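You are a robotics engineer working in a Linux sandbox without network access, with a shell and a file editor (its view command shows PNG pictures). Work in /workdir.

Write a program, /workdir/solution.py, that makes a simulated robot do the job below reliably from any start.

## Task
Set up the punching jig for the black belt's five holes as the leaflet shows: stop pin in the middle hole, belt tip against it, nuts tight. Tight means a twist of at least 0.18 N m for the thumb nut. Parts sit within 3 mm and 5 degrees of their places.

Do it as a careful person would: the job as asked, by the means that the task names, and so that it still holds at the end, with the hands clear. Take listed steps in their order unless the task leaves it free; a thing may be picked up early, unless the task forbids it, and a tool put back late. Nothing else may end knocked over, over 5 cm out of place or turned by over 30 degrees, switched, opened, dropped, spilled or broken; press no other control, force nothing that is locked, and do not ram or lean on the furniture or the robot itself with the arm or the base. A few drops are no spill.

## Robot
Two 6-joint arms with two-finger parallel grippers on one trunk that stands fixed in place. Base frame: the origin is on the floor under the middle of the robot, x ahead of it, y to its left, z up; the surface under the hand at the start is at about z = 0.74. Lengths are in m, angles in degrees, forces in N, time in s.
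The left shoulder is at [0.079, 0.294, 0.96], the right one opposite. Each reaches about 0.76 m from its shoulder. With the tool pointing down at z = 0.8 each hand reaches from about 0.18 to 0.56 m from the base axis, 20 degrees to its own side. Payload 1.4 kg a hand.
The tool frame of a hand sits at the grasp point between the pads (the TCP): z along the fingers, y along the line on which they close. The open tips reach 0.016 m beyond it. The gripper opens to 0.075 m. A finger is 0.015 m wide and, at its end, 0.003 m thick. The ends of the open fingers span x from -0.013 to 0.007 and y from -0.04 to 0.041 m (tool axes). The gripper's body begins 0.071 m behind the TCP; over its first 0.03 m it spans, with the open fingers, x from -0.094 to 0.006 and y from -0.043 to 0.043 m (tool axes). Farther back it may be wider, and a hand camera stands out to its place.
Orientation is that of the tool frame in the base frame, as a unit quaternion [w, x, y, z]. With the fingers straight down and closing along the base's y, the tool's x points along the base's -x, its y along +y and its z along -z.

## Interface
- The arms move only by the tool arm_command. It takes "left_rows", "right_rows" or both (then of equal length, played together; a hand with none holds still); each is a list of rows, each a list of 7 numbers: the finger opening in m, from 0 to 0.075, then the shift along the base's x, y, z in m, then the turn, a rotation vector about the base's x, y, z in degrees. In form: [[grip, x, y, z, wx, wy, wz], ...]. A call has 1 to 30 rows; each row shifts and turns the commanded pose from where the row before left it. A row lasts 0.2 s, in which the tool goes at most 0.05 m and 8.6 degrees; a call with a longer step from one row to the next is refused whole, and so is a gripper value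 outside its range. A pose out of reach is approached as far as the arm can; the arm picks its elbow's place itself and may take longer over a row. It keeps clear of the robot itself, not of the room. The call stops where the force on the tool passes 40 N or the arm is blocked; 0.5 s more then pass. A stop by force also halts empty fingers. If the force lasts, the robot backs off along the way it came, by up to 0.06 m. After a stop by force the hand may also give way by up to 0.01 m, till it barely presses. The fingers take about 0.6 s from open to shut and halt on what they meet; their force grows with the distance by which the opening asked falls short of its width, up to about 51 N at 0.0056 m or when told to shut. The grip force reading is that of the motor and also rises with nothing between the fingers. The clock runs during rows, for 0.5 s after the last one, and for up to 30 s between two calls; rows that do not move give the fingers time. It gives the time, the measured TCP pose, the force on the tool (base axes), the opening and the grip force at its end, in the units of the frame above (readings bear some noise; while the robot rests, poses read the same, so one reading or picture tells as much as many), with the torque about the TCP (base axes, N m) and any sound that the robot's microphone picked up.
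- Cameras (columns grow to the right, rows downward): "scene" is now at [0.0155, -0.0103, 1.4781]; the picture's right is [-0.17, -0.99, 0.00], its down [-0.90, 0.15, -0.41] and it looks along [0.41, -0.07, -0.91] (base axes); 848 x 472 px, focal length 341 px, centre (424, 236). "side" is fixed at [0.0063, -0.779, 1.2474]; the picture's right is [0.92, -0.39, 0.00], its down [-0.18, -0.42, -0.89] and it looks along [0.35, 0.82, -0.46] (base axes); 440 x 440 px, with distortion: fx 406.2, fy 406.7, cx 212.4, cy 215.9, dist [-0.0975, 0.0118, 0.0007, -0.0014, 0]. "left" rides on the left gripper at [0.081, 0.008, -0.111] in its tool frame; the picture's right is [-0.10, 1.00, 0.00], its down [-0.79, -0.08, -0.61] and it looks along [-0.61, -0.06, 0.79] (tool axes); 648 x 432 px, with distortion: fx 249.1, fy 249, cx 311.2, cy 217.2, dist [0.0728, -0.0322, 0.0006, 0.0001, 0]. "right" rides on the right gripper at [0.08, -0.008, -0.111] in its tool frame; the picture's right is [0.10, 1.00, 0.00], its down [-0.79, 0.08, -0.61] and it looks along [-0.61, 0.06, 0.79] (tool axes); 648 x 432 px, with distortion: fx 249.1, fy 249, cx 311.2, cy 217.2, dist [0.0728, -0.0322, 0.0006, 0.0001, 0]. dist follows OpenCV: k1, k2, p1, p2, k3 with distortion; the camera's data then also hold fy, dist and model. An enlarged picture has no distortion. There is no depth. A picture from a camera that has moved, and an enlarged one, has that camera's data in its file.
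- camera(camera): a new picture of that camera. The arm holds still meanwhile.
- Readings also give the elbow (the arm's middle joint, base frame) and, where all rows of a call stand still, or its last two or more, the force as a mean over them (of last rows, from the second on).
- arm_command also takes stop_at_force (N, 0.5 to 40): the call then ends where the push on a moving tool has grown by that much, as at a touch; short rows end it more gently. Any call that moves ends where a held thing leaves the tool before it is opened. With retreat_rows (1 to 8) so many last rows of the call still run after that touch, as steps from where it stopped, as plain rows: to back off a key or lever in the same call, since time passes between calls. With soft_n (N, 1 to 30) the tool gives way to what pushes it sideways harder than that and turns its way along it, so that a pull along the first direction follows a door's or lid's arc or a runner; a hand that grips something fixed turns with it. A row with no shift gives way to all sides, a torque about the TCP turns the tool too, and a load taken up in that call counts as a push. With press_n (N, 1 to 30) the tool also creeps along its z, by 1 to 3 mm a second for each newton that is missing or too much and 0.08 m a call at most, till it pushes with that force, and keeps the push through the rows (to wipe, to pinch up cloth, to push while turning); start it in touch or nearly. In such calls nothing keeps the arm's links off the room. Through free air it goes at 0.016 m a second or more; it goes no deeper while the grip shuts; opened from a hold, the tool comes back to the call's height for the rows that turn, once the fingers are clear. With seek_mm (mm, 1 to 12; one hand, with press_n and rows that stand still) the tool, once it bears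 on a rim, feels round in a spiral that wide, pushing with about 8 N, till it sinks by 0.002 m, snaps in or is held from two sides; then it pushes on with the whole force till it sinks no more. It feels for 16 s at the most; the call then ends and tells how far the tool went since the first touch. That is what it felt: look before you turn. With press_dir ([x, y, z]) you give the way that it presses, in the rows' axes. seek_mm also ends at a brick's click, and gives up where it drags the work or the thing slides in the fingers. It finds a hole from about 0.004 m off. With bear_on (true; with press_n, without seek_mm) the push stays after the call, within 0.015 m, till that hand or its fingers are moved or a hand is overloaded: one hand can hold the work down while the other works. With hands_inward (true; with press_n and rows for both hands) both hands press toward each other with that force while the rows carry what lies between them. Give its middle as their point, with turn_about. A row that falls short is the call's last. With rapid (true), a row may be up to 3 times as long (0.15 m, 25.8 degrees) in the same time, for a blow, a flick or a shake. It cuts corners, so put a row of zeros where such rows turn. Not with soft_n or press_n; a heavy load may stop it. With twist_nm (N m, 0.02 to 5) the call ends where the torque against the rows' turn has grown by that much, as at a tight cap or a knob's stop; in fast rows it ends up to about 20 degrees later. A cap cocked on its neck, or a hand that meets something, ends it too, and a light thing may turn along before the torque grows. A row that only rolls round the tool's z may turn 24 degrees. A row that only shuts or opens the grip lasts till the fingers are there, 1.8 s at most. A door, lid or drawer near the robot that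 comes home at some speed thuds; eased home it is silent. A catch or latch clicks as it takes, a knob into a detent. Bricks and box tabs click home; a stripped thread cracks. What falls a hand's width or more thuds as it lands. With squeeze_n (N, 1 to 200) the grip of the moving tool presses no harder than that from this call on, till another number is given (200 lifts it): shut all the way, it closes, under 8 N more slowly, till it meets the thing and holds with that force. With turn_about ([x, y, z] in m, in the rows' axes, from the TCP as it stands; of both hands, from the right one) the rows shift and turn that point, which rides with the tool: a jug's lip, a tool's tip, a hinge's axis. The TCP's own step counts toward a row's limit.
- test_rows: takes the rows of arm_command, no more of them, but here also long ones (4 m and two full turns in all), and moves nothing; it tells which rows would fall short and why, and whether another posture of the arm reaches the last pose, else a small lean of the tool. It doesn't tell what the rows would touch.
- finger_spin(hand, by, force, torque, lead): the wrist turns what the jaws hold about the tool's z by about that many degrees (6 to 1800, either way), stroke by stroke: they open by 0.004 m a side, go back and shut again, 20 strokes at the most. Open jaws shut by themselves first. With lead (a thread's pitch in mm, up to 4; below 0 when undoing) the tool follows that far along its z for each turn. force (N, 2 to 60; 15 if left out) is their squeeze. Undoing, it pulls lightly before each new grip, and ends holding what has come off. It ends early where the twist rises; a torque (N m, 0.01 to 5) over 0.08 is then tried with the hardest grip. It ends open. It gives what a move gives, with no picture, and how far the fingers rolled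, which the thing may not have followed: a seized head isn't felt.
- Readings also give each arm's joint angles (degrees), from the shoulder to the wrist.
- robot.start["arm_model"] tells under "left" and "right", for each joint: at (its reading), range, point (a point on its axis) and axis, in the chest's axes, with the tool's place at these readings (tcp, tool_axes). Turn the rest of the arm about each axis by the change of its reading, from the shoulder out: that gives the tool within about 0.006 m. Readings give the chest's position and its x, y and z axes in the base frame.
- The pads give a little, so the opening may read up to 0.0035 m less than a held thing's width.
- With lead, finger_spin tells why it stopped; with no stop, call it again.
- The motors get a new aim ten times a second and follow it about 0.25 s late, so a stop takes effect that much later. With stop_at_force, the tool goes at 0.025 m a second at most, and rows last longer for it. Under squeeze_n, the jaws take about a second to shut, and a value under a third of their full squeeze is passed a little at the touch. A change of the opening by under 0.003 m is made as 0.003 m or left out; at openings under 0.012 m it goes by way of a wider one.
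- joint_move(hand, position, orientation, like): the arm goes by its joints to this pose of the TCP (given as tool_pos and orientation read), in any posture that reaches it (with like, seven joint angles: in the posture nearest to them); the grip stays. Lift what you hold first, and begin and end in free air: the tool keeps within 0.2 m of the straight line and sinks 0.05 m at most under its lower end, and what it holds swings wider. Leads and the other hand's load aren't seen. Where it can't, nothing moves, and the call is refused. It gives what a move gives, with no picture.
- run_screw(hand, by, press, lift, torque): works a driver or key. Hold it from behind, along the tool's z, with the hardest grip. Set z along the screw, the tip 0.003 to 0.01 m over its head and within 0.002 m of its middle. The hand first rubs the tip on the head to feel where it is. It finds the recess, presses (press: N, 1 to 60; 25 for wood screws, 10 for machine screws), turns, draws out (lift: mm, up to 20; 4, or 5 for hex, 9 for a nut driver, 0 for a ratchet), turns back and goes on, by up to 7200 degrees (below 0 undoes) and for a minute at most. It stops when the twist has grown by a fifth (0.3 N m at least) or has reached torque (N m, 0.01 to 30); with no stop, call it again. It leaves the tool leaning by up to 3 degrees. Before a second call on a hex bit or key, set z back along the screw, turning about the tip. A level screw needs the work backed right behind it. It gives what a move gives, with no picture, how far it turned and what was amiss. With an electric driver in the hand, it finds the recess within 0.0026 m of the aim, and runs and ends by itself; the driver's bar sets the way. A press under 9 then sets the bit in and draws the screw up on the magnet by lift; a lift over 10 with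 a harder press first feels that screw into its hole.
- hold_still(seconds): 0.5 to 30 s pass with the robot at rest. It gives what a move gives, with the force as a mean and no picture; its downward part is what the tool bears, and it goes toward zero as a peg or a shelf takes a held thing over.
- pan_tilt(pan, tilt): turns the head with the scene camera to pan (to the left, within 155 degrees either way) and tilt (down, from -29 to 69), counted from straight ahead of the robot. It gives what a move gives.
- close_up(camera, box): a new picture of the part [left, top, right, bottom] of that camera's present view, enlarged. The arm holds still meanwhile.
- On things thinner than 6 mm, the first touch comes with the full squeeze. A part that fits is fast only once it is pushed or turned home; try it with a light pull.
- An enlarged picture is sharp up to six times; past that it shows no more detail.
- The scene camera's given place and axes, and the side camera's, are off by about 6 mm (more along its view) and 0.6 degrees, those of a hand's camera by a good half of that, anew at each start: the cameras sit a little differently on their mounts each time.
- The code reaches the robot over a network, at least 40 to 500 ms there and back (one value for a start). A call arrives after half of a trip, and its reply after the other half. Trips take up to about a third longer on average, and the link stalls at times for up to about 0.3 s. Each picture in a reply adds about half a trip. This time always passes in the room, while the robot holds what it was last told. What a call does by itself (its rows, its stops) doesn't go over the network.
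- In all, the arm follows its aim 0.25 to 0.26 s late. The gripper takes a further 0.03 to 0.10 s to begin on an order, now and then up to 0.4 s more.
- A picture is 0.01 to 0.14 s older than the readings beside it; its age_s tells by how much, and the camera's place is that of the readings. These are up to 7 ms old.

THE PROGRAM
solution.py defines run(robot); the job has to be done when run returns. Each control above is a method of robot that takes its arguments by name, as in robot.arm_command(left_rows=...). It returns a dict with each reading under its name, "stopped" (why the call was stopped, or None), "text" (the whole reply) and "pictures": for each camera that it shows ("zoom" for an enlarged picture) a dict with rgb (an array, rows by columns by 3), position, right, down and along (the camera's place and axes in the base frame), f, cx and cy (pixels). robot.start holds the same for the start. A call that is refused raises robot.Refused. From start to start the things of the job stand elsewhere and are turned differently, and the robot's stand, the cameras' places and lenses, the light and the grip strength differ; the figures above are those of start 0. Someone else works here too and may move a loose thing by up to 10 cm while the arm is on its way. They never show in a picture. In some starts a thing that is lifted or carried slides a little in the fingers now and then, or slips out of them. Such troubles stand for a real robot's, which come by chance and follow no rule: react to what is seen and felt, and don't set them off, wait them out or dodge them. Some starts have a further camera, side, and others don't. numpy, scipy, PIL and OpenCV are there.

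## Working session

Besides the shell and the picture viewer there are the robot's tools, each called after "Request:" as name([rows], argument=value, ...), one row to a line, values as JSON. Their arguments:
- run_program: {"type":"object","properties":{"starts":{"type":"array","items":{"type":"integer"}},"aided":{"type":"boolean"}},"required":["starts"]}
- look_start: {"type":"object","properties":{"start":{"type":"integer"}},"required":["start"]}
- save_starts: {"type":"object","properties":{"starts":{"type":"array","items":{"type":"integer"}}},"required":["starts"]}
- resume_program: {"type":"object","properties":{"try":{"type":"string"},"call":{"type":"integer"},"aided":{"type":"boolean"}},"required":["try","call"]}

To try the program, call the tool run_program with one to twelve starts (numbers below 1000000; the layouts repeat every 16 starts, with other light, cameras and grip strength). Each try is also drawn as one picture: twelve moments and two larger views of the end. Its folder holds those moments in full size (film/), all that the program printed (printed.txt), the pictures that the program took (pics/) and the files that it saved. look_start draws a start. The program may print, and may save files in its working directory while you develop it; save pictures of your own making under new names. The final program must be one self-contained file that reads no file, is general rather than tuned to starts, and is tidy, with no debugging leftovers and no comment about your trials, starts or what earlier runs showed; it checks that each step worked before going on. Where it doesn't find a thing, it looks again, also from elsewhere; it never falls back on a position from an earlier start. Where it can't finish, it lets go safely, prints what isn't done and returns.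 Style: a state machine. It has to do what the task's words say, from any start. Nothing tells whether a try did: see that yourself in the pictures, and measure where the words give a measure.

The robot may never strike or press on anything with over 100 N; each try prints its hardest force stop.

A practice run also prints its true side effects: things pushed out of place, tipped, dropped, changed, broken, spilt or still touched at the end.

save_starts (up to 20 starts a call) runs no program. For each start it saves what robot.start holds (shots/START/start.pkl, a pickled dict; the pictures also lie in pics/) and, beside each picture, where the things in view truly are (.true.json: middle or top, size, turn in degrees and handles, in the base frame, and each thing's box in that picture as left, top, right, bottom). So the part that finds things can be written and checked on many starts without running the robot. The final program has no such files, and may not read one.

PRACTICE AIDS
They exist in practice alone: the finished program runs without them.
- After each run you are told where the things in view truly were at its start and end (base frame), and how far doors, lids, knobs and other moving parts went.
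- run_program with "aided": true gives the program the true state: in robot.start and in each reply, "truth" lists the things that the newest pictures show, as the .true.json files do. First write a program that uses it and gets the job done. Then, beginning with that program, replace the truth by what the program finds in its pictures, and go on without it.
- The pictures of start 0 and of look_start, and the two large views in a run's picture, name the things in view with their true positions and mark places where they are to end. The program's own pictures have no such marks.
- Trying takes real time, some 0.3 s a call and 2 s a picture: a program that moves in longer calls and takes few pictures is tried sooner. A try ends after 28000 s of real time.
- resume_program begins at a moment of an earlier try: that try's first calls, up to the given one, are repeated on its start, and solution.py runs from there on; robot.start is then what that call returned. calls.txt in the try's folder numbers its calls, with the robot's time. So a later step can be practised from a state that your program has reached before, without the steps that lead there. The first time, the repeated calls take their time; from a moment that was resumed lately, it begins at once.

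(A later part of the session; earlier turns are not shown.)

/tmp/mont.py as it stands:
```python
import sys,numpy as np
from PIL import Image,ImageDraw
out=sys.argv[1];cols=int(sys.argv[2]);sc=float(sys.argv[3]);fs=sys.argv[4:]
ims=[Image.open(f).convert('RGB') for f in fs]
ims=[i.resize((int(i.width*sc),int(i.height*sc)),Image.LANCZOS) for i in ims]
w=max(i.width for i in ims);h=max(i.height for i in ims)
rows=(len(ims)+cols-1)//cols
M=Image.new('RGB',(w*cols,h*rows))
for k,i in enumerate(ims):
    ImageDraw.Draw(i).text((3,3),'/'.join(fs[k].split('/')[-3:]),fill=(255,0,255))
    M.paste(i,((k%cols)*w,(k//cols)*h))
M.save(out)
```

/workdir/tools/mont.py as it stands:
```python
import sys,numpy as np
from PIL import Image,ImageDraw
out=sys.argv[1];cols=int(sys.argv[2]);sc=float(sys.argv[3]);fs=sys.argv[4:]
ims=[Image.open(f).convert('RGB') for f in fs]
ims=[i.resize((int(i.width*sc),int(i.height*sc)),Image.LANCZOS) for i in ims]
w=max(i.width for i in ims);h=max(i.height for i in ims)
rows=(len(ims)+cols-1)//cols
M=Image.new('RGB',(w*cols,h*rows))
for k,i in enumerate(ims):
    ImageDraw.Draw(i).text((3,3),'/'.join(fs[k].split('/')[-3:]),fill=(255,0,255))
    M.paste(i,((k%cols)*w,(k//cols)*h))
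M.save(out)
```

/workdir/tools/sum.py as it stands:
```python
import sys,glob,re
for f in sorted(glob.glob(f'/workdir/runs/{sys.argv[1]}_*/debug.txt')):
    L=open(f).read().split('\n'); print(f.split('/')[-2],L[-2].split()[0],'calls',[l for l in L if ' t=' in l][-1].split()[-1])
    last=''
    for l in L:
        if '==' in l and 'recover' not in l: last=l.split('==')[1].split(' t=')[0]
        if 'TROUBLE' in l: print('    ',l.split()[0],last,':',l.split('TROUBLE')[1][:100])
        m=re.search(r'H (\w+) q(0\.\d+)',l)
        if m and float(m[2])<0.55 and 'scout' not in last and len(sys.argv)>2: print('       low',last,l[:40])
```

Request:
run_program(starts=[224,225,226,227,228,229,230,231,232,233,234,235])

```text
start 224: the program ran to its end; ended at 1986 s after 1096 calls; force stops 0; side effects: none; picture: runs/052_start224/film.png
truly, at the start (base frame, m): punching pad middle [0.464, 0.278, 0.745], turned 129.0 degrees; stop pin middle [0.425, -0.262, 0.754], turned 14.0 degrees; pointed belt blank middle [0.243, -0.081, 0.77], turned -108.0 degrees; punch guide middle [0.267, 0.252, 0.754], turned -64.0 degrees; drive punch middle [0.47, -0.233, 0.782], turned -90.0 degrees; drive punch middle [0.47, -0.269, 0.782], turned -90.0 degrees; drive punch middle [0.47, -0.305, 0.782], turned -90.0 degrees; drive punch middle [0.47, -0.341, 0.782], turned -90.0 degrees; drive punch middle [0.47, -0.377, 0.782], turned -90.0 degrees; striking bar middle [0.493, 0.168, 0.749], turned 179.0 degrees; thumb nut middle [0.329, -0.185, 0.747], turned -115.0 degrees; thumb nut middle [0.264, -0.359, 0.747], turned -118.0 degrees; punching leaflet middle [0.635, -0.105, 0.873], turned -98.0 degrees; leather washer middle [0.285, 0.433, 0.745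], turned -90.0 degrees; leather washer middle [0.36, 0.433, 0.745], turned -90.0 degrees; brass pommel middle [0.435, 0.433, 0.749], turned -90.0 degrees
truly, at the end (base frame, m): punching pad middle [0.395, -0.02, 0.755], turned 90.0 degrees; stop pin middle [0.395, 0.094, 0.765], turned -15.0 degrees; pointed belt blank middle [0.395, -0.04, 0.79], turned -90.0 degrees; punch guide middle [0.395, -0.02, 0.778], turned -90.0 degrees; drive punch middle [0.395, 0.024, 0.799], turned 120.0 degrees; drive punch middle [0.395, 0.002, 0.799], turned -90.0 degrees; drive punch middle [0.395, -0.019, 0.799], turned 120.0 degrees; drive punch middle [0.395, -0.042, 0.799], turned 120.0 degrees; drive punch middle [0.395, -0.064, 0.799], turned 120.0 degrees; striking bar middle [0.395, -0.019, 0.837], turned 90.0 degrees; thumb nut middle [0.426, 0.04, 0.799], turned 174.0 degrees; thumb nut middle [0.364, -0.08, 0.799], turned 127.0 degrees; brass buckle prong middle [0.282, -0.554, 0.751], turned to -0.0 degrees (shut 0.0, open 75.0); leather washer middle [0.285, 0.561, 0.745], turned -90.0 degrees; brass buckle middle [0.287, -0.598, 0.744], turned -84.0 degrees; leather washer middle [0.285, 0.497, 0.745], turned -90.0 degrees
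truly, parts that move: brass buckle prong turns from 0 (shut) to 75 (open) degrees: -0 at the start, -0 to -0 on the way, -0 at the end
grasp: the right arm was stopped: stopped in row 6 (right hand): the held thing left the tool; the commanded pose is now the measured one
carry: the right arm was stopped: stopped in row 15 (right hand): the held thing left the tool; the commanded pose is now the measured one

start 225: the program ran to its end; ended at 1624 s after 1009 calls; force stops 0; side effects: none; picture: runs/052_start225/film.png
truly, at the start (base frame, m): punching pad middle [0.584, 0.36, 0.745], turned 162.0 degrees; stop pin middle [0.381, -0.285, 0.748], turned 100.0 degrees; pointed belt blank middle [0.312, -0.048, 0.77], turned -71.0 degrees; punch guide middle [0.291, 0.204, 0.754], turned 70.0 degrees; drive punch middle [0.52, -0.233, 0.782], turned -90.0 degrees; drive punch middle [0.52, -0.269, 0.782], turned -90.0 degrees; drive punch middle [0.52, -0.305, 0.782], turned -90.0 degrees; drive punch middle [0.52, -0.341, 0.782], turned -90.0 degrees; drive punch middle [0.52, -0.377, 0.782], turned -90.0 degrees; striking bar middle [0.508, 0.242, 0.749], turned 180.0 degrees; thumb nut middle [0.348, -0.248, 0.747], turned 101.0 degrees; thumb nut middle [0.284, -0.227, 0.747], turned -111.0 degrees; brass buckle prong middle [0.332, -0.554, 0.751], turned to -0.0 degrees (shut 0.0, open 75.0); brass buckle middle [0.337, -0.598, 0.744], turned -84.0 degrees; belt keeper middle [0.455, -0.57, 0.747], turned -75.0 degrees; leather washer middle [0.335, 0.433, 0.745], turned -90.0 degrees
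truly, at the end (base frame, m): punching pad middle [0.445, -0.02, 0.755], turned 90.0 degrees; stop pin middle [0.445, 0.094, 0.765], turned -99.0 degrees; pointed belt blank middle [0.445, -0.04, 0.79], turned -90.0 degrees; punch guide middle [0.445, -0.02, 0.778], turned -90.0 degrees; drive punch middle [0.445, 0.024, 0.799], turned 105.0 degrees; drive punch middle [0.445, 0.002, 0.799], turned 105.0 degrees; drive punch middle [0.445, -0.02, 0.799], turned 105.0 degrees; drive punch middle [0.445, -0.042, 0.799], turned 105.0 degrees; drive punch middle [0.445, -0.064, 0.799], turned 105.0 degrees; striking bar middle [0.446, -0.02, 0.837], turned 90.0 degrees; thumb nut middle [0.476, 0.04, 0.799], turned 118.0 degrees; thumb nut middle [0.414, -0.08, 0.799], turned 179.0 degrees; brass buckle prong middle [0.332, -0.554, 0.751], turned to -0.0 degrees (shut 0.0, open 75.0); leather washer middle [0.335, 0.561, 0.745], turned -90.0 degrees; brass buckle middle [0.337, -0.598, 0.744], turned -84.0 degrees; leather washer middle [0.335, 0.497, 0.745], turned -90.0 degrees
truly, parts that move: brass buckle prong turns from 0 (shut) to 75 (open) degrees: -0 at the start, -0 to -0 on the way, -0 at the end

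start 226: the program ran to its end; ended at 1442 s after 959 calls; force stops 0; side effects: none; picture: runs/052_start226/film.png
truly, at the start (base frame, m): punching pad middle [0.386, 0.077, 0.745], turned -88.0 degrees; stop pin middle [0.412, -0.364, 0.754], turned 172.0 degrees; pointed belt blank middle [0.29, -0.119, 0.77], turned -85.0 degrees; punch guide middle [0.256, 0.145, 0.754], turned 60.0 degrees; drive punch middle [0.47, -0.383, 0.782], turned -90.0 degrees; drive punch middle [0.47, -0.419, 0.782], turned -90.0 degrees; drive punch middle [0.47, -0.455, 0.782], turned -90.0 degrees; drive punch middle [0.47, -0.491, 0.782], turned -90.0 degrees; drive punch middle [0.47, -0.527, 0.782], turned -90.0 degrees; striking bar middle [0.49, 0.159, 0.749], turned -110.0 degrees; thumb nut middle [0.296, -0.332, 0.747], turned 166.0 degrees; thumb nut middle [0.315, -0.435, 0.747], turned 65.0 degrees; punching leaflet middle [0.604, -0.187, 0.873], turned -89.0 degrees; leather washer middle [0.285, 0.283, 0.745], turned -90.0 degrees; leather washer middle [0.36, 0.283, 0.745], turned -90.0 degrees; brass pommel middle [0.435, 0.283, 0.749], turned -90.0 degrees
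truly, at the end (base frame, m): punching pad middle [0.395, -0.17, 0.755], turned -90.0 degrees; stop pin middle [0.395, -0.056, 0.765], turned 36.0 degrees; pointed belt blank middle [0.396, -0.19, 0.79], turned -90.0 degrees; punch guide middle [0.395, -0.17, 0.778], turned 90.0 degrees; drive punch middle [0.396, -0.126, 0.799], turned 105.0 degrees; drive punch middle [0.395, -0.148, 0.799], turned -60.0 degrees; drive punch middle [0.396, -0.17, 0.799], turned -75.0 degrees; drive punch middle [0.396, -0.192, 0.799], turned 105.0 degrees; drive punch middle [0.395, -0.214, 0.799], turned -60.0 degrees; striking bar middle [0.395, -0.171, 0.837], turned -90.0 degrees; thumb nut middle [0.364, -0.23, 0.799], turned 4.0 degrees; thumb nut middle [0.426, -0.11, 0.799], turned -10.0 degrees; leather washer middle [0.285, 0.475, 0.745], turned -90.0 degrees; leather washer middle [0.285, 0.411, 0.745], turned -90.0 degrees; maul bolt middle [0.375, 0.6, 0.803], turned -90.0 degrees; brass buckle prong middle [0.282, -0.704, 0.751], turned to -0.0 degrees (shut 0.0, open 75.0)
truly, parts that move: brass buckle prong turns from 0 (shut) to 75 (open) degrees: -0 at the start, -0 to -0 on the way, -0 at the end
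start_thread: the thumb nut does not catch the thread
approach: the punch is not where it was
approach: the punch is not where it was

start 227: the program ran to its end; ended at 1573 s after 1042 calls; force stops 0; side effects: none; picture: runs/052_start227/film.png
truly, at the start (base frame, m): punching pad middle [0.473, 0.151, 0.745], turned 93.0 degrees; stop pin middle [0.542, -0.257, 0.754], turned 89.0 degrees; pointed belt blank middle [0.297, -0.201, 0.77], turned -89.0 degrees; punch guide middle [0.3, 0.127, 0.754], turned -125.0 degrees; drive punch middle [0.52, -0.333, 0.782], turned -90.0 degrees; drive punch middle [0.52, -0.369, 0.782], turned -90.0 degrees; drive punch middle [0.52, -0.405, 0.782], turned -90.0 degrees; drive punch middle [0.52, -0.441, 0.782], turned -90.0 degrees; drive punch middle [0.52, -0.477, 0.782], turned -90.0 degrees; striking bar middle [0.56, 0.059, 0.749], turned 61.0 degrees; thumb nut middle [0.354, -0.192, 0.747], turned 102.0 degrees; thumb nut middle [0.34, -0.411, 0.747], turned 119.0 degrees; brass buckle prong middle [0.332, -0.654, 0.751], turned to -0.0 degrees (shut 0.0, open 75.0); leather washer middle [0.335, 0.333, 0.745], turned -90.0 degrees; brass buckle middle [0.337, -0.698, 0.744], turned -84.0 degrees; leather washer middle [0.41, 0.333, 0.745], turned -90.0 degrees
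truly, at the end (base frame, m): punching pad middle [0.445, -0.12, 0.755], turned 90.0 degrees; stop pin middle [0.445, -0.006, 0.765], turned -46.0 degrees; pointed belt blank middle [0.445, -0.148, 0.79], turned -90.0 degrees; punch guide middle [0.445, -0.12, 0.778], turned -90.0 degrees; drive punch middle [0.445, -0.076, 0.799], turned 105.0 degrees; drive punch middle [0.445, -0.098, 0.799], turned 105.0 degrees; drive punch middle [0.445, -0.12, 0.799], turned 105.0 degrees; drive punch middle [0.445, -0.142, 0.799], turned -60.0 degrees; drive punch middle [0.445, -0.164, 0.799], turned -60.0 degrees; striking bar middle [0.446, -0.121, 0.837], turned -90.0 degrees; thumb nut middle [0.476, -0.06, 0.799], turned -89.0 degrees; thumb nut middle [0.414, -0.18, 0.799], turned 32.0 degrees; leather washer middle [0.335, 0.525, 0.745], turned -90.0 degrees; brass buckle prong middle [0.332, -0.654, 0.751], turned to -0.0 degrees (shut 0.0, open 75.0); leather washer middle [0.335, 0.461, 0.745], turned -90.0 degrees; brass buckle middle [0.337, -0.698, 0.744], turned -84.0 degrees
truly, parts that move: brass buckle prong turns from 0 (shut) to 75 (open) degrees: -0 at the start, -0 to -0 on the way, -0 at the end

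start 228: the program ran to its end; ended at 1837 s after 1037 calls; force stops 0; side effects: none; picture: runs/052_start228/film.png
truly, at the start (base frame, m): punching pad middle [0.453, 0.325, 0.745], turned -168.0 degrees; stop pin middle [0.323, -0.096, 0.754], turned -23.0 degrees; pointed belt blank middle [0.254, 0.01, 0.77], turned -96.0 degrees; punch guide middle [0.317, 0.251, 0.754], turned -83.0 degrees; drive punch middle [0.47, -0.233, 0.782], turned -90.0 degrees; drive punch middle [0.47, -0.269, 0.782], turned -90.0 degrees; drive punch middle [0.47, -0.305, 0.782], turned -90.0 degrees; drive punch middle [0.47, -0.341, 0.782], turned -90.0 degrees; drive punch middle [0.47, -0.377, 0.782], turned -90.0 degrees; striking bar middle [0.507, 0.087, 0.749], turned 71.0 degrees; thumb nut middle [0.179, -0.148, 0.747], turned 133.0 degrees; thumb nut middle [0.373, -0.341, 0.747], turned -81.0 degrees; leather washer middle [0.285, 0.433, 0.745], turned -90.0 degrees; leather washer middle [0.36, 0.433, 0.745], turned -90.0 degrees; brass pommel middle [0.435, 0.433, 0.749], turned -90.0 degrees; leather washer middle [0.285, 0.497, 0.745], turned -90.0 degrees
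truly, at the end (base frame, m): punching pad middle [0.395, -0.02, 0.755], turned 90.0 degrees; stop pin middle [0.395, 0.094, 0.765], turned 36.0 degrees; pointed belt blank middle [0.395, -0.04, 0.79], turned -90.0 degrees; punch guide middle [0.395, -0.019, 0.778], turned 90.0 degrees; drive punch middle [0.395, 0.025, 0.799], turned 120.0 degrees; drive punch middle [0.395, 0.003, 0.799], turned 120.0 degrees; drive punch middle [0.395, -0.02, 0.799], turned 105.0 degrees; drive punch middle [0.395, -0.041, 0.799], turned 105.0 degrees; drive punch middle [0.395, -0.063, 0.799], turned 120.0 degrees; striking bar middle [0.396, -0.019, 0.837], turned -90.0 degrees; thumb nut middle [0.364, -0.08, 0.799], turned -110.0 degrees; thumb nut middle [0.426, 0.04, 0.799], turned -51.0 degrees; brass buckle prong middle [0.282, -0.554, 0.751], turned to -0.0 degrees (shut 0.0, open 75.0); leather washer middle [0.285, 0.561, 0.745], turned -90.0 degrees; brass buckle middle [0.287, -0.598, 0.744], turned -84.0 degrees; leather washer middle [0.285, 0.497, 0.745], turned -90.0 degrees
truly, parts that move: brass buckle prong turns from 0 (shut) to 75 (open) degrees: -0 at the start, -0 to -0 on the way, -0 at the end

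start 229: the program ran to its end; ended at 1598 s after 913 calls; force stops 0; side effects: none; picture: runs/052_start229/film.png
truly, at the start (base frame, m): punching pad middle [0.55, 0.319, 0.745], turned -20.0 degrees; stop pin middle [0.484, -0.214, 0.754], turned -52.0 degrees; pointed belt blank middle [0.242, -0.071, 0.77], turned -85.0 degrees; punch guide middle [0.33, 0.174, 0.754], turned 5.0 degrees; drive punch middle [0.47, -0.283, 0.782], turned -90.0 degrees; drive punch middle [0.47, -0.319, 0.782], turned -90.0 degrees; drive punch middle [0.47, -0.355, 0.782], turned -90.0 degrees; drive punch middle [0.47, -0.391, 0.782], turned -90.0 degrees; drive punch middle [0.47, -0.427, 0.782], turned -90.0 degrees; striking bar middle [0.481, 0.199, 0.749], turned 27.0 degrees; thumb nut middle [0.286, -0.261, 0.747], turned -145.0 degrees; thumb nut middle [0.403, -0.362, 0.747], turned -6.0 degrees; leather washer middle [0.36, 0.383, 0.745], turned -90.0 degrees; leather washer middle [0.285, 0.383, 0.745], turned -90.0 degrees; brass pommel middle [0.435, 0.383, 0.749], turned -90.0 degrees; leather washer middle [0.36, 0.447, 0.745], turned -90.0 degrees
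truly, at the end (base frame, m): punching pad middle [0.395, -0.07, 0.755], turned -90.0 degrees; stop pin middle [0.395, 0.044, 0.765], turned 144.0 degrees; pointed belt blank middle [0.395, -0.09, 0.79], turned -90.0 degrees; punch guide middle [0.395, -0.071, 0.778], turned -90.0 degrees; drive punch middle [0.395, -0.027, 0.799], turned 121.0 degrees; drive punch middle [0.395, -0.049, 0.799], turned 120.0 degrees; drive punch middle [0.395, -0.071, 0.799], turned 120.0 degrees; drive punch middle [0.395, -0.093, 0.799], turned 105.0 degrees; drive punch middle [0.395, -0.115, 0.799], turned 105.0 degrees; striking bar middle [0.396, -0.07, 0.837], turned -90.0 degrees; thumb nut middle [0.426, -0.01, 0.799], turned 158.0 degrees; thumb nut middle [0.364, -0.13, 0.799], turned -167.0 degrees; leather washer middle [0.285, 0.575, 0.745], turned -90.0 degrees; brass buckle prong middle [0.282, -0.604, 0.751], turned to -0.0 degrees (shut 0.0, open 75.0); leather washer middle [0.285, 0.511, 0.745], turned -90.0 degrees; brass buckle middle [0.287, -0.648, 0.744], turned -84.0 degrees
truly, parts that move: brass buckle prong turns from 0 (shut) to 75 (open) degrees: -0 at the start, -0 to -0 on the way, -0 at the end

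start 230: the program ran to its end; ended at 1613 s after 964 calls; force stops 0; side effects: none; picture: runs/052_start230/film.png
truly, at the start (base frame, m): punching pad middle [0.529, 0.256, 0.745], turned 159.0 degrees; stop pin middle [0.539, -0.197, 0.754], turned 135.0 degrees; pointed belt blank middle [0.252, -0.105, 0.77], turned 91.0 degrees; punch guide middle [0.297, 0.203, 0.754], turned 122.0 degrees; drive punch middle [0.47, -0.283, 0.782], turned -90.0 degrees; drive punch middle [0.47, -0.319, 0.782], turned -90.0 degrees; drive punch middle [0.47, -0.355, 0.782], turned -90.0 degrees; drive punch middle [0.47, -0.391, 0.782], turned -90.0 degrees; drive punch middle [0.47, -0.427, 0.782], turned -90.0 degrees; striking bar middle [0.455, 0.143, 0.749], turned 135.0 degrees; thumb nut middle [0.27, -0.314, 0.747], turned 129.0 degrees; thumb nut middle [0.362, -0.445, 0.747], turned -104.0 degrees; leather washer middle [0.285, 0.383, 0.745], turned -90.0 degrees; leather washer middle [0.36, 0.383, 0.745], turned -90.0 degrees; brass pommel middle [0.435, 0.383, 0.749], turned -90.0 degrees; leather washer middle [0.285, 0.447, 0.745], turned -90.0 degrees
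truly, at the end (base frame, m): punching pad middle [0.395, -0.07, 0.755], turned 90.0 degrees; stop pin middle [0.395, 0.044, 0.765], turned -12.0 degrees; pointed belt blank middle [0.395, -0.09, 0.79], turned -90.0 degrees; punch guide middle [0.395, -0.07, 0.778], turned 90.0 degrees; drive punch middle [0.395, -0.025, 0.799], turned 120.0 degrees; drive punch middle [0.395, -0.048, 0.799], turned 120.0 degrees; drive punch middle [0.395, -0.069, 0.799], turned 105.0 degrees; drive punch middle [0.395, -0.092, 0.799], turned 105.0 degrees; drive punch middle [0.395, -0.113, 0.799], turned -43.0 degrees; striking bar middle [0.396, -0.069, 0.837], turned 90.0 degrees; thumb nut middle [0.364, -0.13, 0.799], turned 13.0 degrees; thumb nut middle [0.426, -0.01, 0.799], turned 153.0 degrees; brass buckle prong middle [0.282, -0.604, 0.751], turned to -0.0 degrees (shut 0.0, open 75.0); leather washer middle [0.285, 0.511, 0.745], turned -90.0 degrees; leather washer middle [0.285, 0.575, 0.745], turned -90.0 degrees; brass buckle middle [0.287, -0.648, 0.744], turned -84.0 degrees
truly, parts that move: brass buckle prong turns from 0 (shut) to 75 (open) degrees: -0 at the start, -0 to -0 on the way, -0 at the end
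carry: the right arm was stopped: stopped in row 5 (right hand): the held thing left the tool; the commanded pose is now the measured one
carry: the right arm has no clear way
carry: the right arm has no clear way
carry: the right arm has no clear way

start 231: the program ran to its end; ended at 1926 s after 1066 calls; force stops 0; side effects: none; picture: runs/052_start231/film.png
truly, at the start (base frame, m): punching pad middle [0.466, 0.227, 0.745], turned 22.0 degrees; stop pin middle [0.377, -0.163, 0.748], turned -177.0 degrees; pointed belt blank middle [0.25, 0.007, 0.77], turned -95.0 degrees; punch guide middle [0.259, 0.293, 0.754], turned -72.0 degrees; drive punch middle [0.47, -0.183, 0.782], turned -90.0 degrees; drive punch middle [0.47, -0.219, 0.782], turned -90.0 degrees; drive punch middle [0.47, -0.255, 0.782], turned -90.0 degrees; drive punch middle [0.47, -0.291, 0.782], turned -90.0 degrees; drive punch middle [0.47, -0.327, 0.782], turned -90.0 degrees; striking bar middle [0.52, 0.388, 0.749], turned 40.0 degrees; thumb nut middle [0.293, -0.182, 0.747], turned 180.0 degrees; thumb nut middle [0.356, -0.314, 0.747], turned -175.0 degrees; brass buckle prong middle [0.282, -0.504, 0.751], turned to -0.0 degrees (shut 0.0, open 75.0); brass buckle middle [0.287, -0.548, 0.744], turned -84.0 degrees; belt keeper middle [0.405, -0.52, 0.747], turned -75.0 degrees; leather washer middle [0.285, 0.483, 0.745], turned -90.0 degrees
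truly, at the end (base frame, m): punching pad middle [0.395, 0.03, 0.755], turned -90.0 degrees; stop pin middle [0.395, 0.144, 0.765], turned 166.0 degrees; pointed belt blank middle [0.395, 0.008, 0.79], turned -90.0 degrees; punch guide middle [0.395, 0.031, 0.778], turned -90.0 degrees; drive punch middle [0.395, 0.075, 0.799], turned 120.0 degrees; drive punch middle [0.395, 0.053, 0.799], turned 120.0 degrees; drive punch middle [0.395, 0.031, 0.799], turned 120.0 degrees; drive punch middle [0.395, 0.008, 0.799], turned 120.0 degrees; drive punch middle [0.395, -0.014, 0.799], turned 120.0 degrees; striking bar middle [0.395, 0.031, 0.837], turned -90.0 degrees; thumb nut middle [0.426, 0.09, 0.799], turned 166.0 degrees; thumb nut middle [0.364, -0.03, 0.799], turned 130.0 degrees; brass buckle prong middle [0.282, -0.504, 0.751], turned to -0.0 degrees (shut 0.0, open 75.0); leather washer middle [0.285, 0.547, 0.745], turned -90.0 degrees; brass buckle middle [0.287, -0.548, 0.744], turned -84.0 degrees; leather washer middle [0.285, 0.611, 0.745], turned -90.0 degrees
truly, parts that move: brass buckle prong turns from 0 (shut) to 75 (open) degrees: -0 at the start, -0 to -0 on the way, -0 at the end
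approach: the pad is not where it was
start_thread: the thumb nut does not catch the thread

start 232: the program ran to its end; ended at 1528 s after 949 calls; force stops 0; side effects: none; picture: runs/052_start232/film.png
truly, at the start (base frame, m): punching pad middle [0.56, 0.069, 0.745], turned -90.0 degrees; stop pin middle [0.418, -0.22, 0.754], turned 76.0 degrees; pointed belt blank middle [0.269, -0.053, 0.77], turned -112.0 degrees; punch guide middle [0.388, 0.225, 0.754], turned -91.0 degrees; drive punch middle [0.52, -0.233, 0.782], turned -90.0 degrees; drive punch middle [0.52, -0.269, 0.782], turned -90.0 degrees; drive punch middle [0.52, -0.305, 0.782], turned -90.0 degrees; drive punch middle [0.52, -0.341, 0.782], turned -90.0 degrees; drive punch middle [0.52, -0.377, 0.782], turned -90.0 degrees; striking bar middle [0.576, 0.319, 0.749], turned 56.0 degrees; thumb nut middle [0.393, -0.339, 0.747], turned -40.0 degrees; thumb nut middle [0.323, -0.283, 0.747], turned -72.0 degrees; brass buckle prong middle [0.332, -0.554, 0.751], turned to -0.0 degrees (shut 0.0, open 75.0); brass buckle middle [0.337, -0.598, 0.744], turned -84.0 degrees; belt keeper middle [0.455, -0.57, 0.747], turned -75.0 degrees; leather washer middle [0.335, 0.433, 0.745], turned -90.0 degrees
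truly, at the end (base frame, m): punching pad middle [0.445, -0.02, 0.755], turned -90.0 degrees; stop pin middle [0.445, 0.094, 0.765], turned 1.0 degrees; pointed belt blank middle [0.445, -0.04, 0.79], turned -90.0 degrees; punch guide middle [0.445, -0.02, 0.778], turned -90.0 degrees; drive punch middle [0.445, 0.024, 0.799], turned -30.0 degrees; drive punch middle [0.445, 0.002, 0.799], turned 119.0 degrees; drive punch middle [0.445, -0.02, 0.799], turned 119.0 degrees; drive punch middle [0.444, -0.042, 0.799], turned 120.0 degrees; drive punch middle [0.444, -0.064, 0.799], turned 120.0 degrees; striking bar middle [0.445, -0.021, 0.837], turned -90.0 degrees; thumb nut middle [0.414, -0.08, 0.799], turned -94.0 degrees; thumb nut middle [0.476, 0.04, 0.799], turned -130.0 degrees; brass buckle prong middle [0.332, -0.554, 0.751], turned to -0.0 degrees (shut 0.0, open 75.0); leather washer middle [0.335, 0.561, 0.745], turned -90.0 degrees; leather washer middle [0.335, 0.497, 0.745], turned -90.0 degrees; brass buckle middle [0.337, -0.598, 0.744], turned -84.0 degrees
truly, parts that move: brass buckle prong turns from 0 (shut) to 75 (open) degrees: -0 at the start, -0 to -0 on the way, -0 at the end

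start 233: the program ran to its end; ended at 1500 s after 944 calls; force stops 0; side effects: none; picture: runs/052_start233/film.png
truly, at the start (base frame, m): punching pad middle [0.45, 0.155, 0.745], turned -3.0 degrees; stop pin middle [0.279, -0.113, 0.754], turned 78.0 degrees; pointed belt blank middle [0.318, 0.041, 0.77], turned -81.0 degrees; punch guide middle [0.376, 0.304, 0.754], turned -100.0 degrees; drive punch middle [0.52, -0.233, 0.782], turned -90.0 degrees; drive punch middle [0.52, -0.269, 0.782], turned -90.0 degrees; drive punch middle [0.52, -0.305, 0.782], turned -90.0 degrees; drive punch middle [0.52, -0.341, 0.782], turned -90.0 degrees; drive punch middle [0.52, -0.377, 0.782], turned -90.0 degrees; striking bar middle [0.534, 0.256, 0.749], turned 61.0 degrees; thumb nut middle [0.312, -0.228, 0.747], turned -155.0 degrees; thumb nut middle [0.451, -0.333, 0.747], turned 5.0 degrees; brass buckle prong middle [0.332, -0.554, 0.751], turned to -0.0 degrees (shut 0.0, open 75.0); brass buckle middle [0.337, -0.598, 0.744], turned -84.0 degrees; belt keeper middle [0.455, -0.57, 0.747], turned -75.0 degrees; leather washer middle [0.335, 0.433, 0.745], turned -90.0 degrees
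truly, at the end (base frame, m): punching pad middle [0.445, -0.02, 0.755], turned -90.0 degrees; stop pin middle [0.445, 0.094, 0.765], turned 106.0 degrees; pointed belt blank middle [0.445, -0.04, 0.79], turned -90.0 degrees; punch guide middle [0.445, -0.02, 0.778], turned 90.0 degrees; drive punch middle [0.445, 0.024, 0.799], turned 120.0 degrees; drive punch middle [0.445, 0.002, 0.799], turned 120.0 degrees; drive punch middle [0.445, -0.02, 0.799], turned 120.0 degrees; drive punch middle [0.445, -0.042, 0.799], turned 120.0 degrees; drive punch middle [0.445, -0.064, 0.799], turned 120.0 degrees; striking bar middle [0.445, -0.02, 0.837], turned -90.0 degrees; thumb nut middle [0.476, 0.04, 0.799], turned 98.0 degrees; thumb nut middle [0.414, -0.08, 0.799], turned -142.0 degrees; brass buckle prong middle [0.332, -0.554, 0.751], turned to -0.0 degrees (shut 0.0, open 75.0); leather washer middle [0.335, 0.561, 0.745], turned -90.0 degrees; brass buckle middle [0.337, -0.598, 0.744], turned -84.0 degrees; leather washer middle [0.335, 0.497, 0.745], turned -90.0 degrees
truly, parts that move: brass buckle prong turns from 0 (shut) to 75 (open) degrees: -0 at the start, -0 to -0 on the way, -0 at the end

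start 234: the program ran to its end; ended at 1678 s after 1030 calls; force stops 0; side effects: none; picture: runs/052_start234/film.png
truly, at the start (base frame, m): punching pad middle [0.456, 0.126, 0.745], turned -142.0 degrees; stop pin middle [0.368, -0.416, 0.754], turned -1.0 degrees; pointed belt blank middle [0.581, -0.47, 0.77], turned 131.0 degrees; punch guide middle [0.251, -0.057, 0.754], turned -100.0 degrees; drive punch middle [0.47, -0.333, 0.782], turned -90.0 degrees; drive punch middle [0.47, -0.369, 0.782], turned -90.0 degrees; drive punch middle [0.47, -0.405, 0.782], turned -90.0 degrees; drive punch middle [0.47, -0.441, 0.782], turned -90.0 degrees; drive punch middle [0.47, -0.477, 0.782], turned -90.0 degrees; striking bar middle [0.484, 0.231, 0.749], turned -151.0 degrees; thumb nut middle [0.188, -0.232, 0.747], turned -122.0 degrees; thumb nut middle [0.374, -0.46, 0.747], turned 106.0 degrees; brass buckle prong middle [0.282, -0.654, 0.751], turned to -0.0 degrees (shut 0.0, open 75.0); brass buckle middle [0.287, -0.698, 0.744], turned -84.0 degrees; leather washer middle [0.285, 0.333, 0.745], turned -90.0 degrees; leather washer middle [0.36, 0.333, 0.745], turned -90.0 degrees
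truly, at the end (base frame, m): punching pad middle [0.395, -0.121, 0.755], turned 90.0 degrees; stop pin middle [0.395, -0.006, 0.765], turned -121.0 degrees; pointed belt blank middle [0.395, -0.14, 0.79], turned -90.0 degrees; punch guide middle [0.394, -0.12, 0.778], turned -90.0 degrees; drive punch middle [0.394, -0.076, 0.799], turned 105.0 degrees; drive punch middle [0.394, -0.098, 0.799], turned 105.0 degrees; drive punch middle [0.394, -0.12, 0.799], turned 105.0 degrees; drive punch middle [0.395, -0.142, 0.799], turned -60.0 degrees; drive punch middle [0.395, -0.164, 0.799], turned -45.0 degrees; striking bar middle [0.395, -0.121, 0.837], turned 90.0 degrees; thumb nut middle [0.364, -0.18, 0.799], turned -42.0 degrees; thumb nut middle [0.426, -0.06, 0.799], turned -43.0 degrees; leather washer middle [0.285, 0.525, 0.745], turned -90.0 degrees; brass buckle prong middle [0.282, -0.654, 0.751], turned to -0.0 degrees (shut 0.0, open 75.0); leather washer middle [0.285, 0.461, 0.745], turned -90.0 degrees; brass buckle middle [0.287, -0.698, 0.744], turned -84.0 degrees
truly, parts that move: brass buckle prong turns from 0 (shut) to 75 (open) degrees: -0 at the start, -0 to -0 on the way, -0 at the end
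approach: the pad is not where it was

start 235: the program ran to its end; ended at 1689 s after 1100 calls; force stops 0; side effects: none; picture: runs/052_start235/film.png
truly, at the start (base frame, m): punching pad middle [0.538, 0.075, 0.745], turned -102.0 degrees; stop pin middle [0.47, -0.252, 0.748], turned -89.0 degrees; pointed belt blank middle [0.332, -0.029, 0.77], turned -100.0 degrees; punch guide middle [0.287, 0.197, 0.754], turned 105.0 degrees; drive punch middle [0.52, -0.233, 0.782], turned -90.0 degrees; drive punch middle [0.52, -0.269, 0.782], turned -90.0 degrees; drive punch middle [0.52, -0.305, 0.782], turned -90.0 degrees; drive punch middle [0.52, -0.341, 0.782], turned -90.0 degrees; drive punch middle [0.52, -0.377, 0.782], turned -90.0 degrees; striking bar middle [0.472, 0.266, 0.749], turned 137.0 degrees; thumb nut middle [0.364, -0.251, 0.747], turned -56.0 degrees; thumb nut middle [0.245, -0.249, 0.747], turned 77.0 degrees; brass buckle prong middle [0.332, -0.554, 0.751], turned to -0.0 degrees (shut 0.0, open 75.0); brass buckle middle [0.337, -0.598, 0.744], turned -84.0 degrees; belt keeper middle [0.455, -0.57, 0.747], turned -75.0 degrees; leather washer middle [0.335, 0.433, 0.745], turned -90.0 degrees
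truly, at the end (base frame, m): punching pad middle [0.445, -0.02, 0.755], turned 90.0 degrees; stop pin middle [0.445, 0.094, 0.765], turned -149.0 degrees; pointed belt blank middle [0.446, -0.04, 0.79], turned -90.0 degrees; punch guide middle [0.445, -0.019, 0.778], turned 90.0 degrees; drive punch middle [0.445, 0.025, 0.799], turned 120.0 degrees; drive punch middle [0.445, 0.003, 0.799], turned 120.0 degrees; drive punch middle [0.445, -0.019, 0.799], turned 120.0 degrees; drive punch middle [0.445, -0.041, 0.799], turned 120.0 degrees; drive punch middle [0.445, -0.063, 0.799], turned 105.0 degrees; striking bar middle [0.444, -0.019, 0.837], turned 90.0 degrees; thumb nut middle [0.414, -0.08, 0.799], turned -123.0 degrees; thumb nut middle [0.476, 0.04, 0.799], turned 63.0 degrees; brass buckle prong middle [0.332, -0.554, 0.751], turned to -0.0 degrees (shut 0.0, open 75.0); leather washer middle [0.335, 0.561, 0.745], turned -90.0 degrees; brass buckle middle [0.337, -0.598, 0.744], turned -84.0 degrees; leather washer middle [0.335, 0.497, 0.745], turned -90.0 degrees
truly, parts that move: brass buckle prong turns from 0 (shut) to 75 (open) degrees: -0 at the start, -0 to -0 on the way, -0 at the end
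approach: the stop pin is not where it was
approach: the stop pin is not where it was
carry: the left arm was stopped: stopped in row 4 (left hand): the held thing left the tool; the commanded pose is now the measured one
```

```bash
cd /workdir; python tools/sum.py 052 2>&1 | tail -30; awk '/== approach belt/{f=1} f{print} /== approach thumb/{if(f) exit}' runs/052_start227/debug.txt | grep -v "settle" | cut -c1-170 | head -130
```

```text
052_start224 1096 calls t=1984
     199  grasp belt :  the right arm was stopped: stopped in row 6 (right hand): the held thing left the tool; the command
     570  carry thumb nut :  the right arm was stopped: stopped in row 15 (right hand): the held thing left the tool; the comman
052_start225 1009 calls t=1624
052_start226 959 calls t=1441
     467  start_thread thumb nut :  the thumb nut does not catch the thread
     824  approach punch :  the punch is not where it was
     845  approach punch :  the punch is not where it was
052_start227 1042 calls t=1572
052_start228 1037 calls t=1835
052_start229 913 calls t=1596
052_start230 964 calls t=1612
     183  carry belt :  the right arm was stopped: stopped in row 5 (right hand): the held thing left the tool; the command
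     212  carry belt :  the right arm has no clear way
     212  carry belt :  the right arm has no clear way
     212  carry belt :  the right arm has no clear way
052_start231 1066 calls t=1924
     67  approach pad :  the pad is not where it was
     568  start_thread thumb nut :  the thumb nut does not catch the thread
052_start232 949 calls t=1527
052_start233 944 calls t=1500
052_start234 1030 calls t=1677
     72  approach pad :  the pad is not where it was
052_start235 1100 calls t=1689
     174  approach stop pin :  the stop pin is not where it was
     191  approach stop pin :  the stop pin is not where it was
     386  carry guide :  the left arm was stopped: stopped in row 4 (left hand): the held thing left the tool; the commanded
191 == approach belt t=273
195   fit 74 H belt q0.94 119 [-1.34 -4.37  0.19  0.07  0.17 -0.21]
195   fit 75 H belt q0.94 119 [-1.31 -4.37  0.2   0.09  0.18  6.77]
195   fit 76 H belt q0.94 119 [-1.36 -4.37  0.16  0.05  0.16 -7.2 ]
201   fit 77 H belt q0.93 124 [0.1  1.56 0.01 0.11 0.1  0.16]
204 == grasp belt t=289
205     step [-0.07  0.21 -5.  ] short [-0.   -0.28 -1.3 ] F [-0.7  0.1  1. ] T [ 0.02 -0.01 -0.02]
206     step [-0.04  0.02 -5.  ] short [0.04 0.72 0.3 ] F [-0.7  0.   0.4] T [ 0.03  0.03 -0.01]
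207     step [-0.01  0.3  -5.  ] short [-0.26 -0.5   0.6 ] F [-0.3  0.   0.9] T [ 0.01 -0.02  0.01]
208     step [-0.11 -0.02 -5.  ] short [ 0.16 -0.11 -0.3 ] F [-0.1 -0.6  1.4] T [0.   0.02 0.01]
209     step [-0.   -0.06 -5.  ] short [ 0.46 -0.15  0.1 ] F [-0.1 -0.6  1.1] T [-0.02 -0.04  0.03]
210     step [ 0.18 -0.09 -4.88] short [-0.03 -0.09 -1.2 ] F [-0.3 -0.5  0.8] T [ 0.01  0.03 -0.01]
211     step [ 0.1  -0.09 -1.5 ] short [0.19 0.21 1.1 ] F [0.2 0.1 2.4] T [-0.01  0.01 -0.01]
211   lower -> -0.4 off [-0.33 -0.07 -0.4 ]
214   fit 78 H belt q0.93 105 [ 0.24 -0.26 -2.83 -1.58  0.05 -0.14]
214    grip 0.0248 36.1 None Tz 0.0
214 == carry belt t=300
217 == align belt t=305
219   fit 79 H jig q0.89 447 [ 0.82 -4.   -1.7  -0.31  0.03 -0.27]
219   fit 80 H belt q0.94 199 [ 0.01 -0.15 -4.68 -2.93  0.05 -0.06]
225   fit 81 H jig q0.84 501 [ 0.08  0.11  0.19 -0.01 -0.06 -0.  ]
225   fit 82 H belt q0.89 188 [ 0.1   0.1   0.27  0.12  0.07 -0.08]
225 == insert belt t=309
226     step [-0.09  0.05 -2.77] short [ 0.   -0.4  -1.77] F [ 1.2 -0.1 -0.7] T [-0.06  0.02  0.01]
227     step [-0.05 -0.13 -1.77] short [-0.55 -0.28 -0.66] F [-1.4 -0.6 -0.1] T [-0.02  0.02  0.  ]
228     step [-0.25 -0.19 -1.5 ] short [-0.05  0.45 -0.6 ] F [-0.1 -1.   0. ] T [-0.01  0.01 -0.03]
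229     step [-0.17  0.07 -1.5 ] short [ 0.21 -0.35  1.14] F [-2.1  0.6 -0.3] T [-0.06 -0.02 -0.03]
230     step [ 0.   0.  -1.5] short [-0.29  0.45 -0.1 ] F [ 0.2 -0.7  0.2] T [ 0.03  0.   -0.02]
231     step [ 0.   0.  -1.5] short [ 0.2  -1.05 -0.69] F [-0.5  0.   2.5] T [ 0.05 -0.06  0.04]
232     step [ 0.   0.  -1.5] short [ 0.    0.33 -1.29] F [ 0.  -0.3  3.7] T [-0.02 -0.02 -0.02]
233     step [ 0.   0.  -1.5] short [ 0.1   0.04 -0.79] F [ 0.1 -0.7  7.5] T [-0.15 -0.06  0.02]
234     step [0.   0.   1.99] short [0.   0.13 1.6 ] F [-2.5  0.4  3.2] T [-0.04 -0.07 -0.05]
234   lower -> -1.0 off [ 0.04  0.35 -0.62]
234 == slide belt t=319
237     step [-0.   1.5  0. ] short [ 0.29 -0.25  0.31] F [ 2.5 -0.7  4.1] T [-0.02 -0.1   0.02]
238     step [-0.   1.5  0. ] short [ 0.08 -0.15 -0.1 ] F [-2.2 -1.5  1.8] T [0.03 0.   0.  ]
239     step [-0.   1.5  0. ] short [-0.02  0.14  0.01] F [-1.6 -1.8  2.1] T [ 0.04 -0.05  0.02]
240     step [-0.   1.5  0. ] short [0.18 0.04 0.01] F [-1.9 -1.6  0.8] T [ 0.02 -0.05  0.  ]
241     step [-0.   1.5  0. ] short [-0.11  0.53  0.22] F [-1.7 -2.   3.8] T [ 0.04 -0.09  0.03]
242     step [-0.   1.5  0. ] short [ 0.19  0.74 -0.3 ] F [-1.8 -3.2  2.1] T [ 0.33 -0.04  0.02]
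243     step [-0.   1.5  0. ] short [-0.01  1.23  0.3 ] F [-1.6 -5.3  4.1] T [ 0.24 -0.05  0.  ]
244     step [-0.   1.5  0. ] short [-0.11  1.43 -0.21] F [-1.4 -4.7  4.6] T [ 0.28 -0.06 -0.03]
245     step [-0.   1.5  0. ] short [-0.12  1.23  0.31] F [-2.5 -6.3  4.7] T [ 0.29 -0.07 -0.03]
246     step [ 0.01 -3.44  0.  ] short [-0.08 -2.61  0.  ] F [ 0.8 -2.3  5.2] T [-0.08 -0.02  0.  ]
246 == release belt t=332
249 == check belt t=336
250   fit 83 H jig q0.68 272 [-0.14 -0.99 -0.36 -0.12  0.01  0.02]
251   fit 84 H belt q0.46 124 [-1.02 -1.63  0.55 -0.07 -0.21  0.33]
251    sits [ 1.91 -0.99  0.    0.    0.    0.33]
251 == survey belt t=336
257   fit 85 S belt q0.88 172 [ 0.52 -5.23  0.06  0.02 -0.03 -0.03]
257   fit 87 S nut q0.00 0 [0. 0. 0. 0. 0. 0.]
257   fit 88 S nut q0.00 0 [0. 0. 0. 0. 0. 0.]
257 == plan belt t=344
259    plan right tilt 10 pinch [ 0.  0. -3.] open 0.038 final True [60. 60. 64. 46. -1. -5.] [26. 44. 89. 43.  9. 64.]
259 == approach guide t=344
263   fit 90 H guide q0.87 585 [ 0.31  2.09  3.64  0.54 -0.01 -0.26]
263   fit 91 H guide q0.87 585 [ 0.32  2.09  3.64  0.53 -0.06  6.74]
263   fit 92 H guide q0.87 585 [ 0.31  2.09  3.64  0.54  0.03 -7.25]
269   fit 93 H guide q0.83 586 [-1.34  0.67  0.32  0.43 -0.17  0.21]
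273 == grasp guide t=369
274     step [ 0.03 -0.27 -5.  ] short [-0.27  0.95 -0.83] F [-2.2 -5.2  0.8] T [0.   0.01 0.01]
275     step [-0.09  0.22 -5.  ] short [-0.08  0.25 -1.11] F [-0.7 -1.4  0.1] T [-0.01  0.01  0.01]
276     step [-0.09  0.23 -5.  ] short [ 0.62 -0.53  2.27] F [ 2.6  3.  -0.2] T [-0.01  0.04  0.01]
277     step [ 0.2  -0.07 -5.  ] short [-0.78 -1.23 -1.57] F [-1.5 -0.9  0.6] T [-0.01  0.   -0.02]
278     step [-0.19 -0.54 -5.  ] short [-0.08  1.2   0.25] F [ 1.  -0.5  0.5] T [-0.03  0.04  0.  ]
279     step [-0.15  0.16 -5.  ] short [ 0.26 -0.02 -0.21] F [-1.6 -2.6  0.4] T [-0.04  0.    0.  ]
280     step [ 0.01  0.09 -1.5 ] short [-0.18  0.2   0.09] F [-0.8 -1.6  1.5] T [ 0.02  0.   -0.02]
280   lower -> -0.3 off [ 0.16 -0.33 -0.28]
283   fit 94 H guide q0.82 607 [ 0.01 -0.22  0.08  0.54 -0.35  0.01]
283    grip 0.0238 59.0 None Tz 0.0
283 == carry guide t=379
286 == align guide t=384
288   fit 95 H jig q0.84 259 [ 1.44 -0.61  0.58 -0.   -0.01 -0.21]
288   fit 96 H guide q0.81 1121 [ 0.03 -0.01  0.01 -0.04 -0.01  0.02]
291   fit 97 H jig q0.87 238 [-0.02 -0.22  0.45 -0.05  0.03  0.06]
291   fit 98 H guide q0.83 1127 [-0.01 -0.02 -0.01  0.   -0.02 -0.  ]
291 == insert guide t=386
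292     step [ 0.14  0.01 -3.72] short [-0.21  0.54  0.72] F [-2.7 -0.8 -3.1] T [-0.01  0.   -0.02]
293     step [-0.    0.22 -1.5 ] short [-0.02  0.24 -0.72] F [-0.4  0.5 -3.1] T [ 0.01  0.01 -0.03]
294     step [ 0.   0.  -1.5] short [ 0.06 -0.28 -0.14] F [-0.1  0.5 -3.3] T [0.02 0.04 0.01]
295     step [ 0.   0.  -1.5] short [ 0.77  0.22 -0.44] F [-0.2 -0.4 -2.7] T [ 0.01 -0.01  0.  ]
296     step [ 0.   0.  -1.5] short [-0.33  0.12  0.87] F [-1.1 -0.1 -2.7] T [-0.01  0.05 -0.01]
297     step [ 0.    0.   -2.29] short [-0.62  0.51 -0.51] F [-1.2 -0.8 -2.9] T [0.   0.03 0.  ]
298     step [ 0.    0.   -4.06] short [ 0.17 -0.07 -0.41] F [ 3.7  0.6 -3.2] T [-0.05  0.04  0.02]
299     step [ 0.  0. -5.] short [-0.23 -0.47 -0.45] F [-0.8 -0.5 -1.9] T [0.01 0.01 0.01]
300     step [ 0.  0. -5.] short [-0.23  0.03  0.24] F [-0.6  0.4 -2.6] T [-0.01  0.03  0.01]
301     step [ 0.  0. -5.] short [0.76 0.43 0.12] F [-2.  -0.5 -3.7] T [-0.02  0.03 -0.06]
302     step [ 0.  0. -5.] short [ 0.17 -0.46 -0.05] F [-1.7 -0.2 -3.8] T [0.05 0.01 0.  ]
303     step [ 0.    0.   -4.92] short [-0.43 -0.18  0.13] F [-0.2  0.  -3.4] T [-0.02  0.    0.  ]
304     step [ 0.   0.  -1.5] short [-0.12  0.01 -0.12] F [-0.6  0.5 -3.2] T [0.01 0.   0.  ]
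305     step [ 0.   0.  -1.5] short [-0.01  0.11 -1.21] F [-0.9 -0.4 -0.6] T [ 0.1  -0.07 -0.01]
306     step [ 0.   0.  -1.5] short [-0.32  0.2  -1.32] F [-1.1  0.2  0.3] T [ 0.09 -0.08 -0.04]
307     step [ 0.   0.  -1.5] short [-0.11  0.5  -1.11] F [0.5 0.9 4.1] T [ 0.1  -0.29 -0.05]
308     step [0.   0.   2.76] short [ 0.09 -0.38  2.16] F [ 1.9  1.9 -0.4] T [-0.17  0.06 -0.04]
308   lower -> -0.4 off [ 0.41 -0.86  0.23]
308 == release guide t=404
311 == check guide t=408
312   fit 99 H jig q0.87 303 [-0.28  0.53  0.61 -0.01 -0.06  0.16]
313   fit 100 H guide q0.85 579 [ 0.05  0.22 -0.72  0.31 -0.13  0.03]
313    sits [0.25 0.11 0.   0.   0.   0.03]
313 == survey guide t=408
318   fit 101 S belt q0.91 138 [ 0.54 -5.25  0.05  0.02 -0.02 -0.04]
318   fit 102 S nut q0.00 0 [0. 0. 0. 0. 0. 0.]
318   fit 103 S nut q0.00 0 [0. 0. 0. 0. 0. 0.]
318 == plan guide t=418
320    plan right tilt -0 pinch [0.  0.  1.5] open 0.04 final True [ 27.  28. 125.  26.  -0.  93.] [ 25.  58.  56.  66.  -0. -70.]
320 == approach thumb nut t=418
```

```bash
cd /workdir && ls runs/052_start227/fits | sed -n '/^07[4-9]\|^08[0-6]/p' | tr '\n' ' '; python tools/mont.py /tmp/m.png 2 1 runs/052_start227/fits/077_belt.jpg runs/052_start227/fits/078_belt.jpg runs/052_start227/fits/084_belt.jpg runs/052_start227/fits/083_jig.jpg; python tools/mont.py /tmp/m2.png 1 1.2 runs/052_start227/fits/082_belt.jpg
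```

```text
074_belt.jpg 075_belt.jpg 076_belt.jpg 077_belt.jpg 078_belt.jpg 079_jig.jpg 080_belt.jpg 081_jig.jpg 082_belt.jpg 083_jig.jpg 084_belt.jpg 
```

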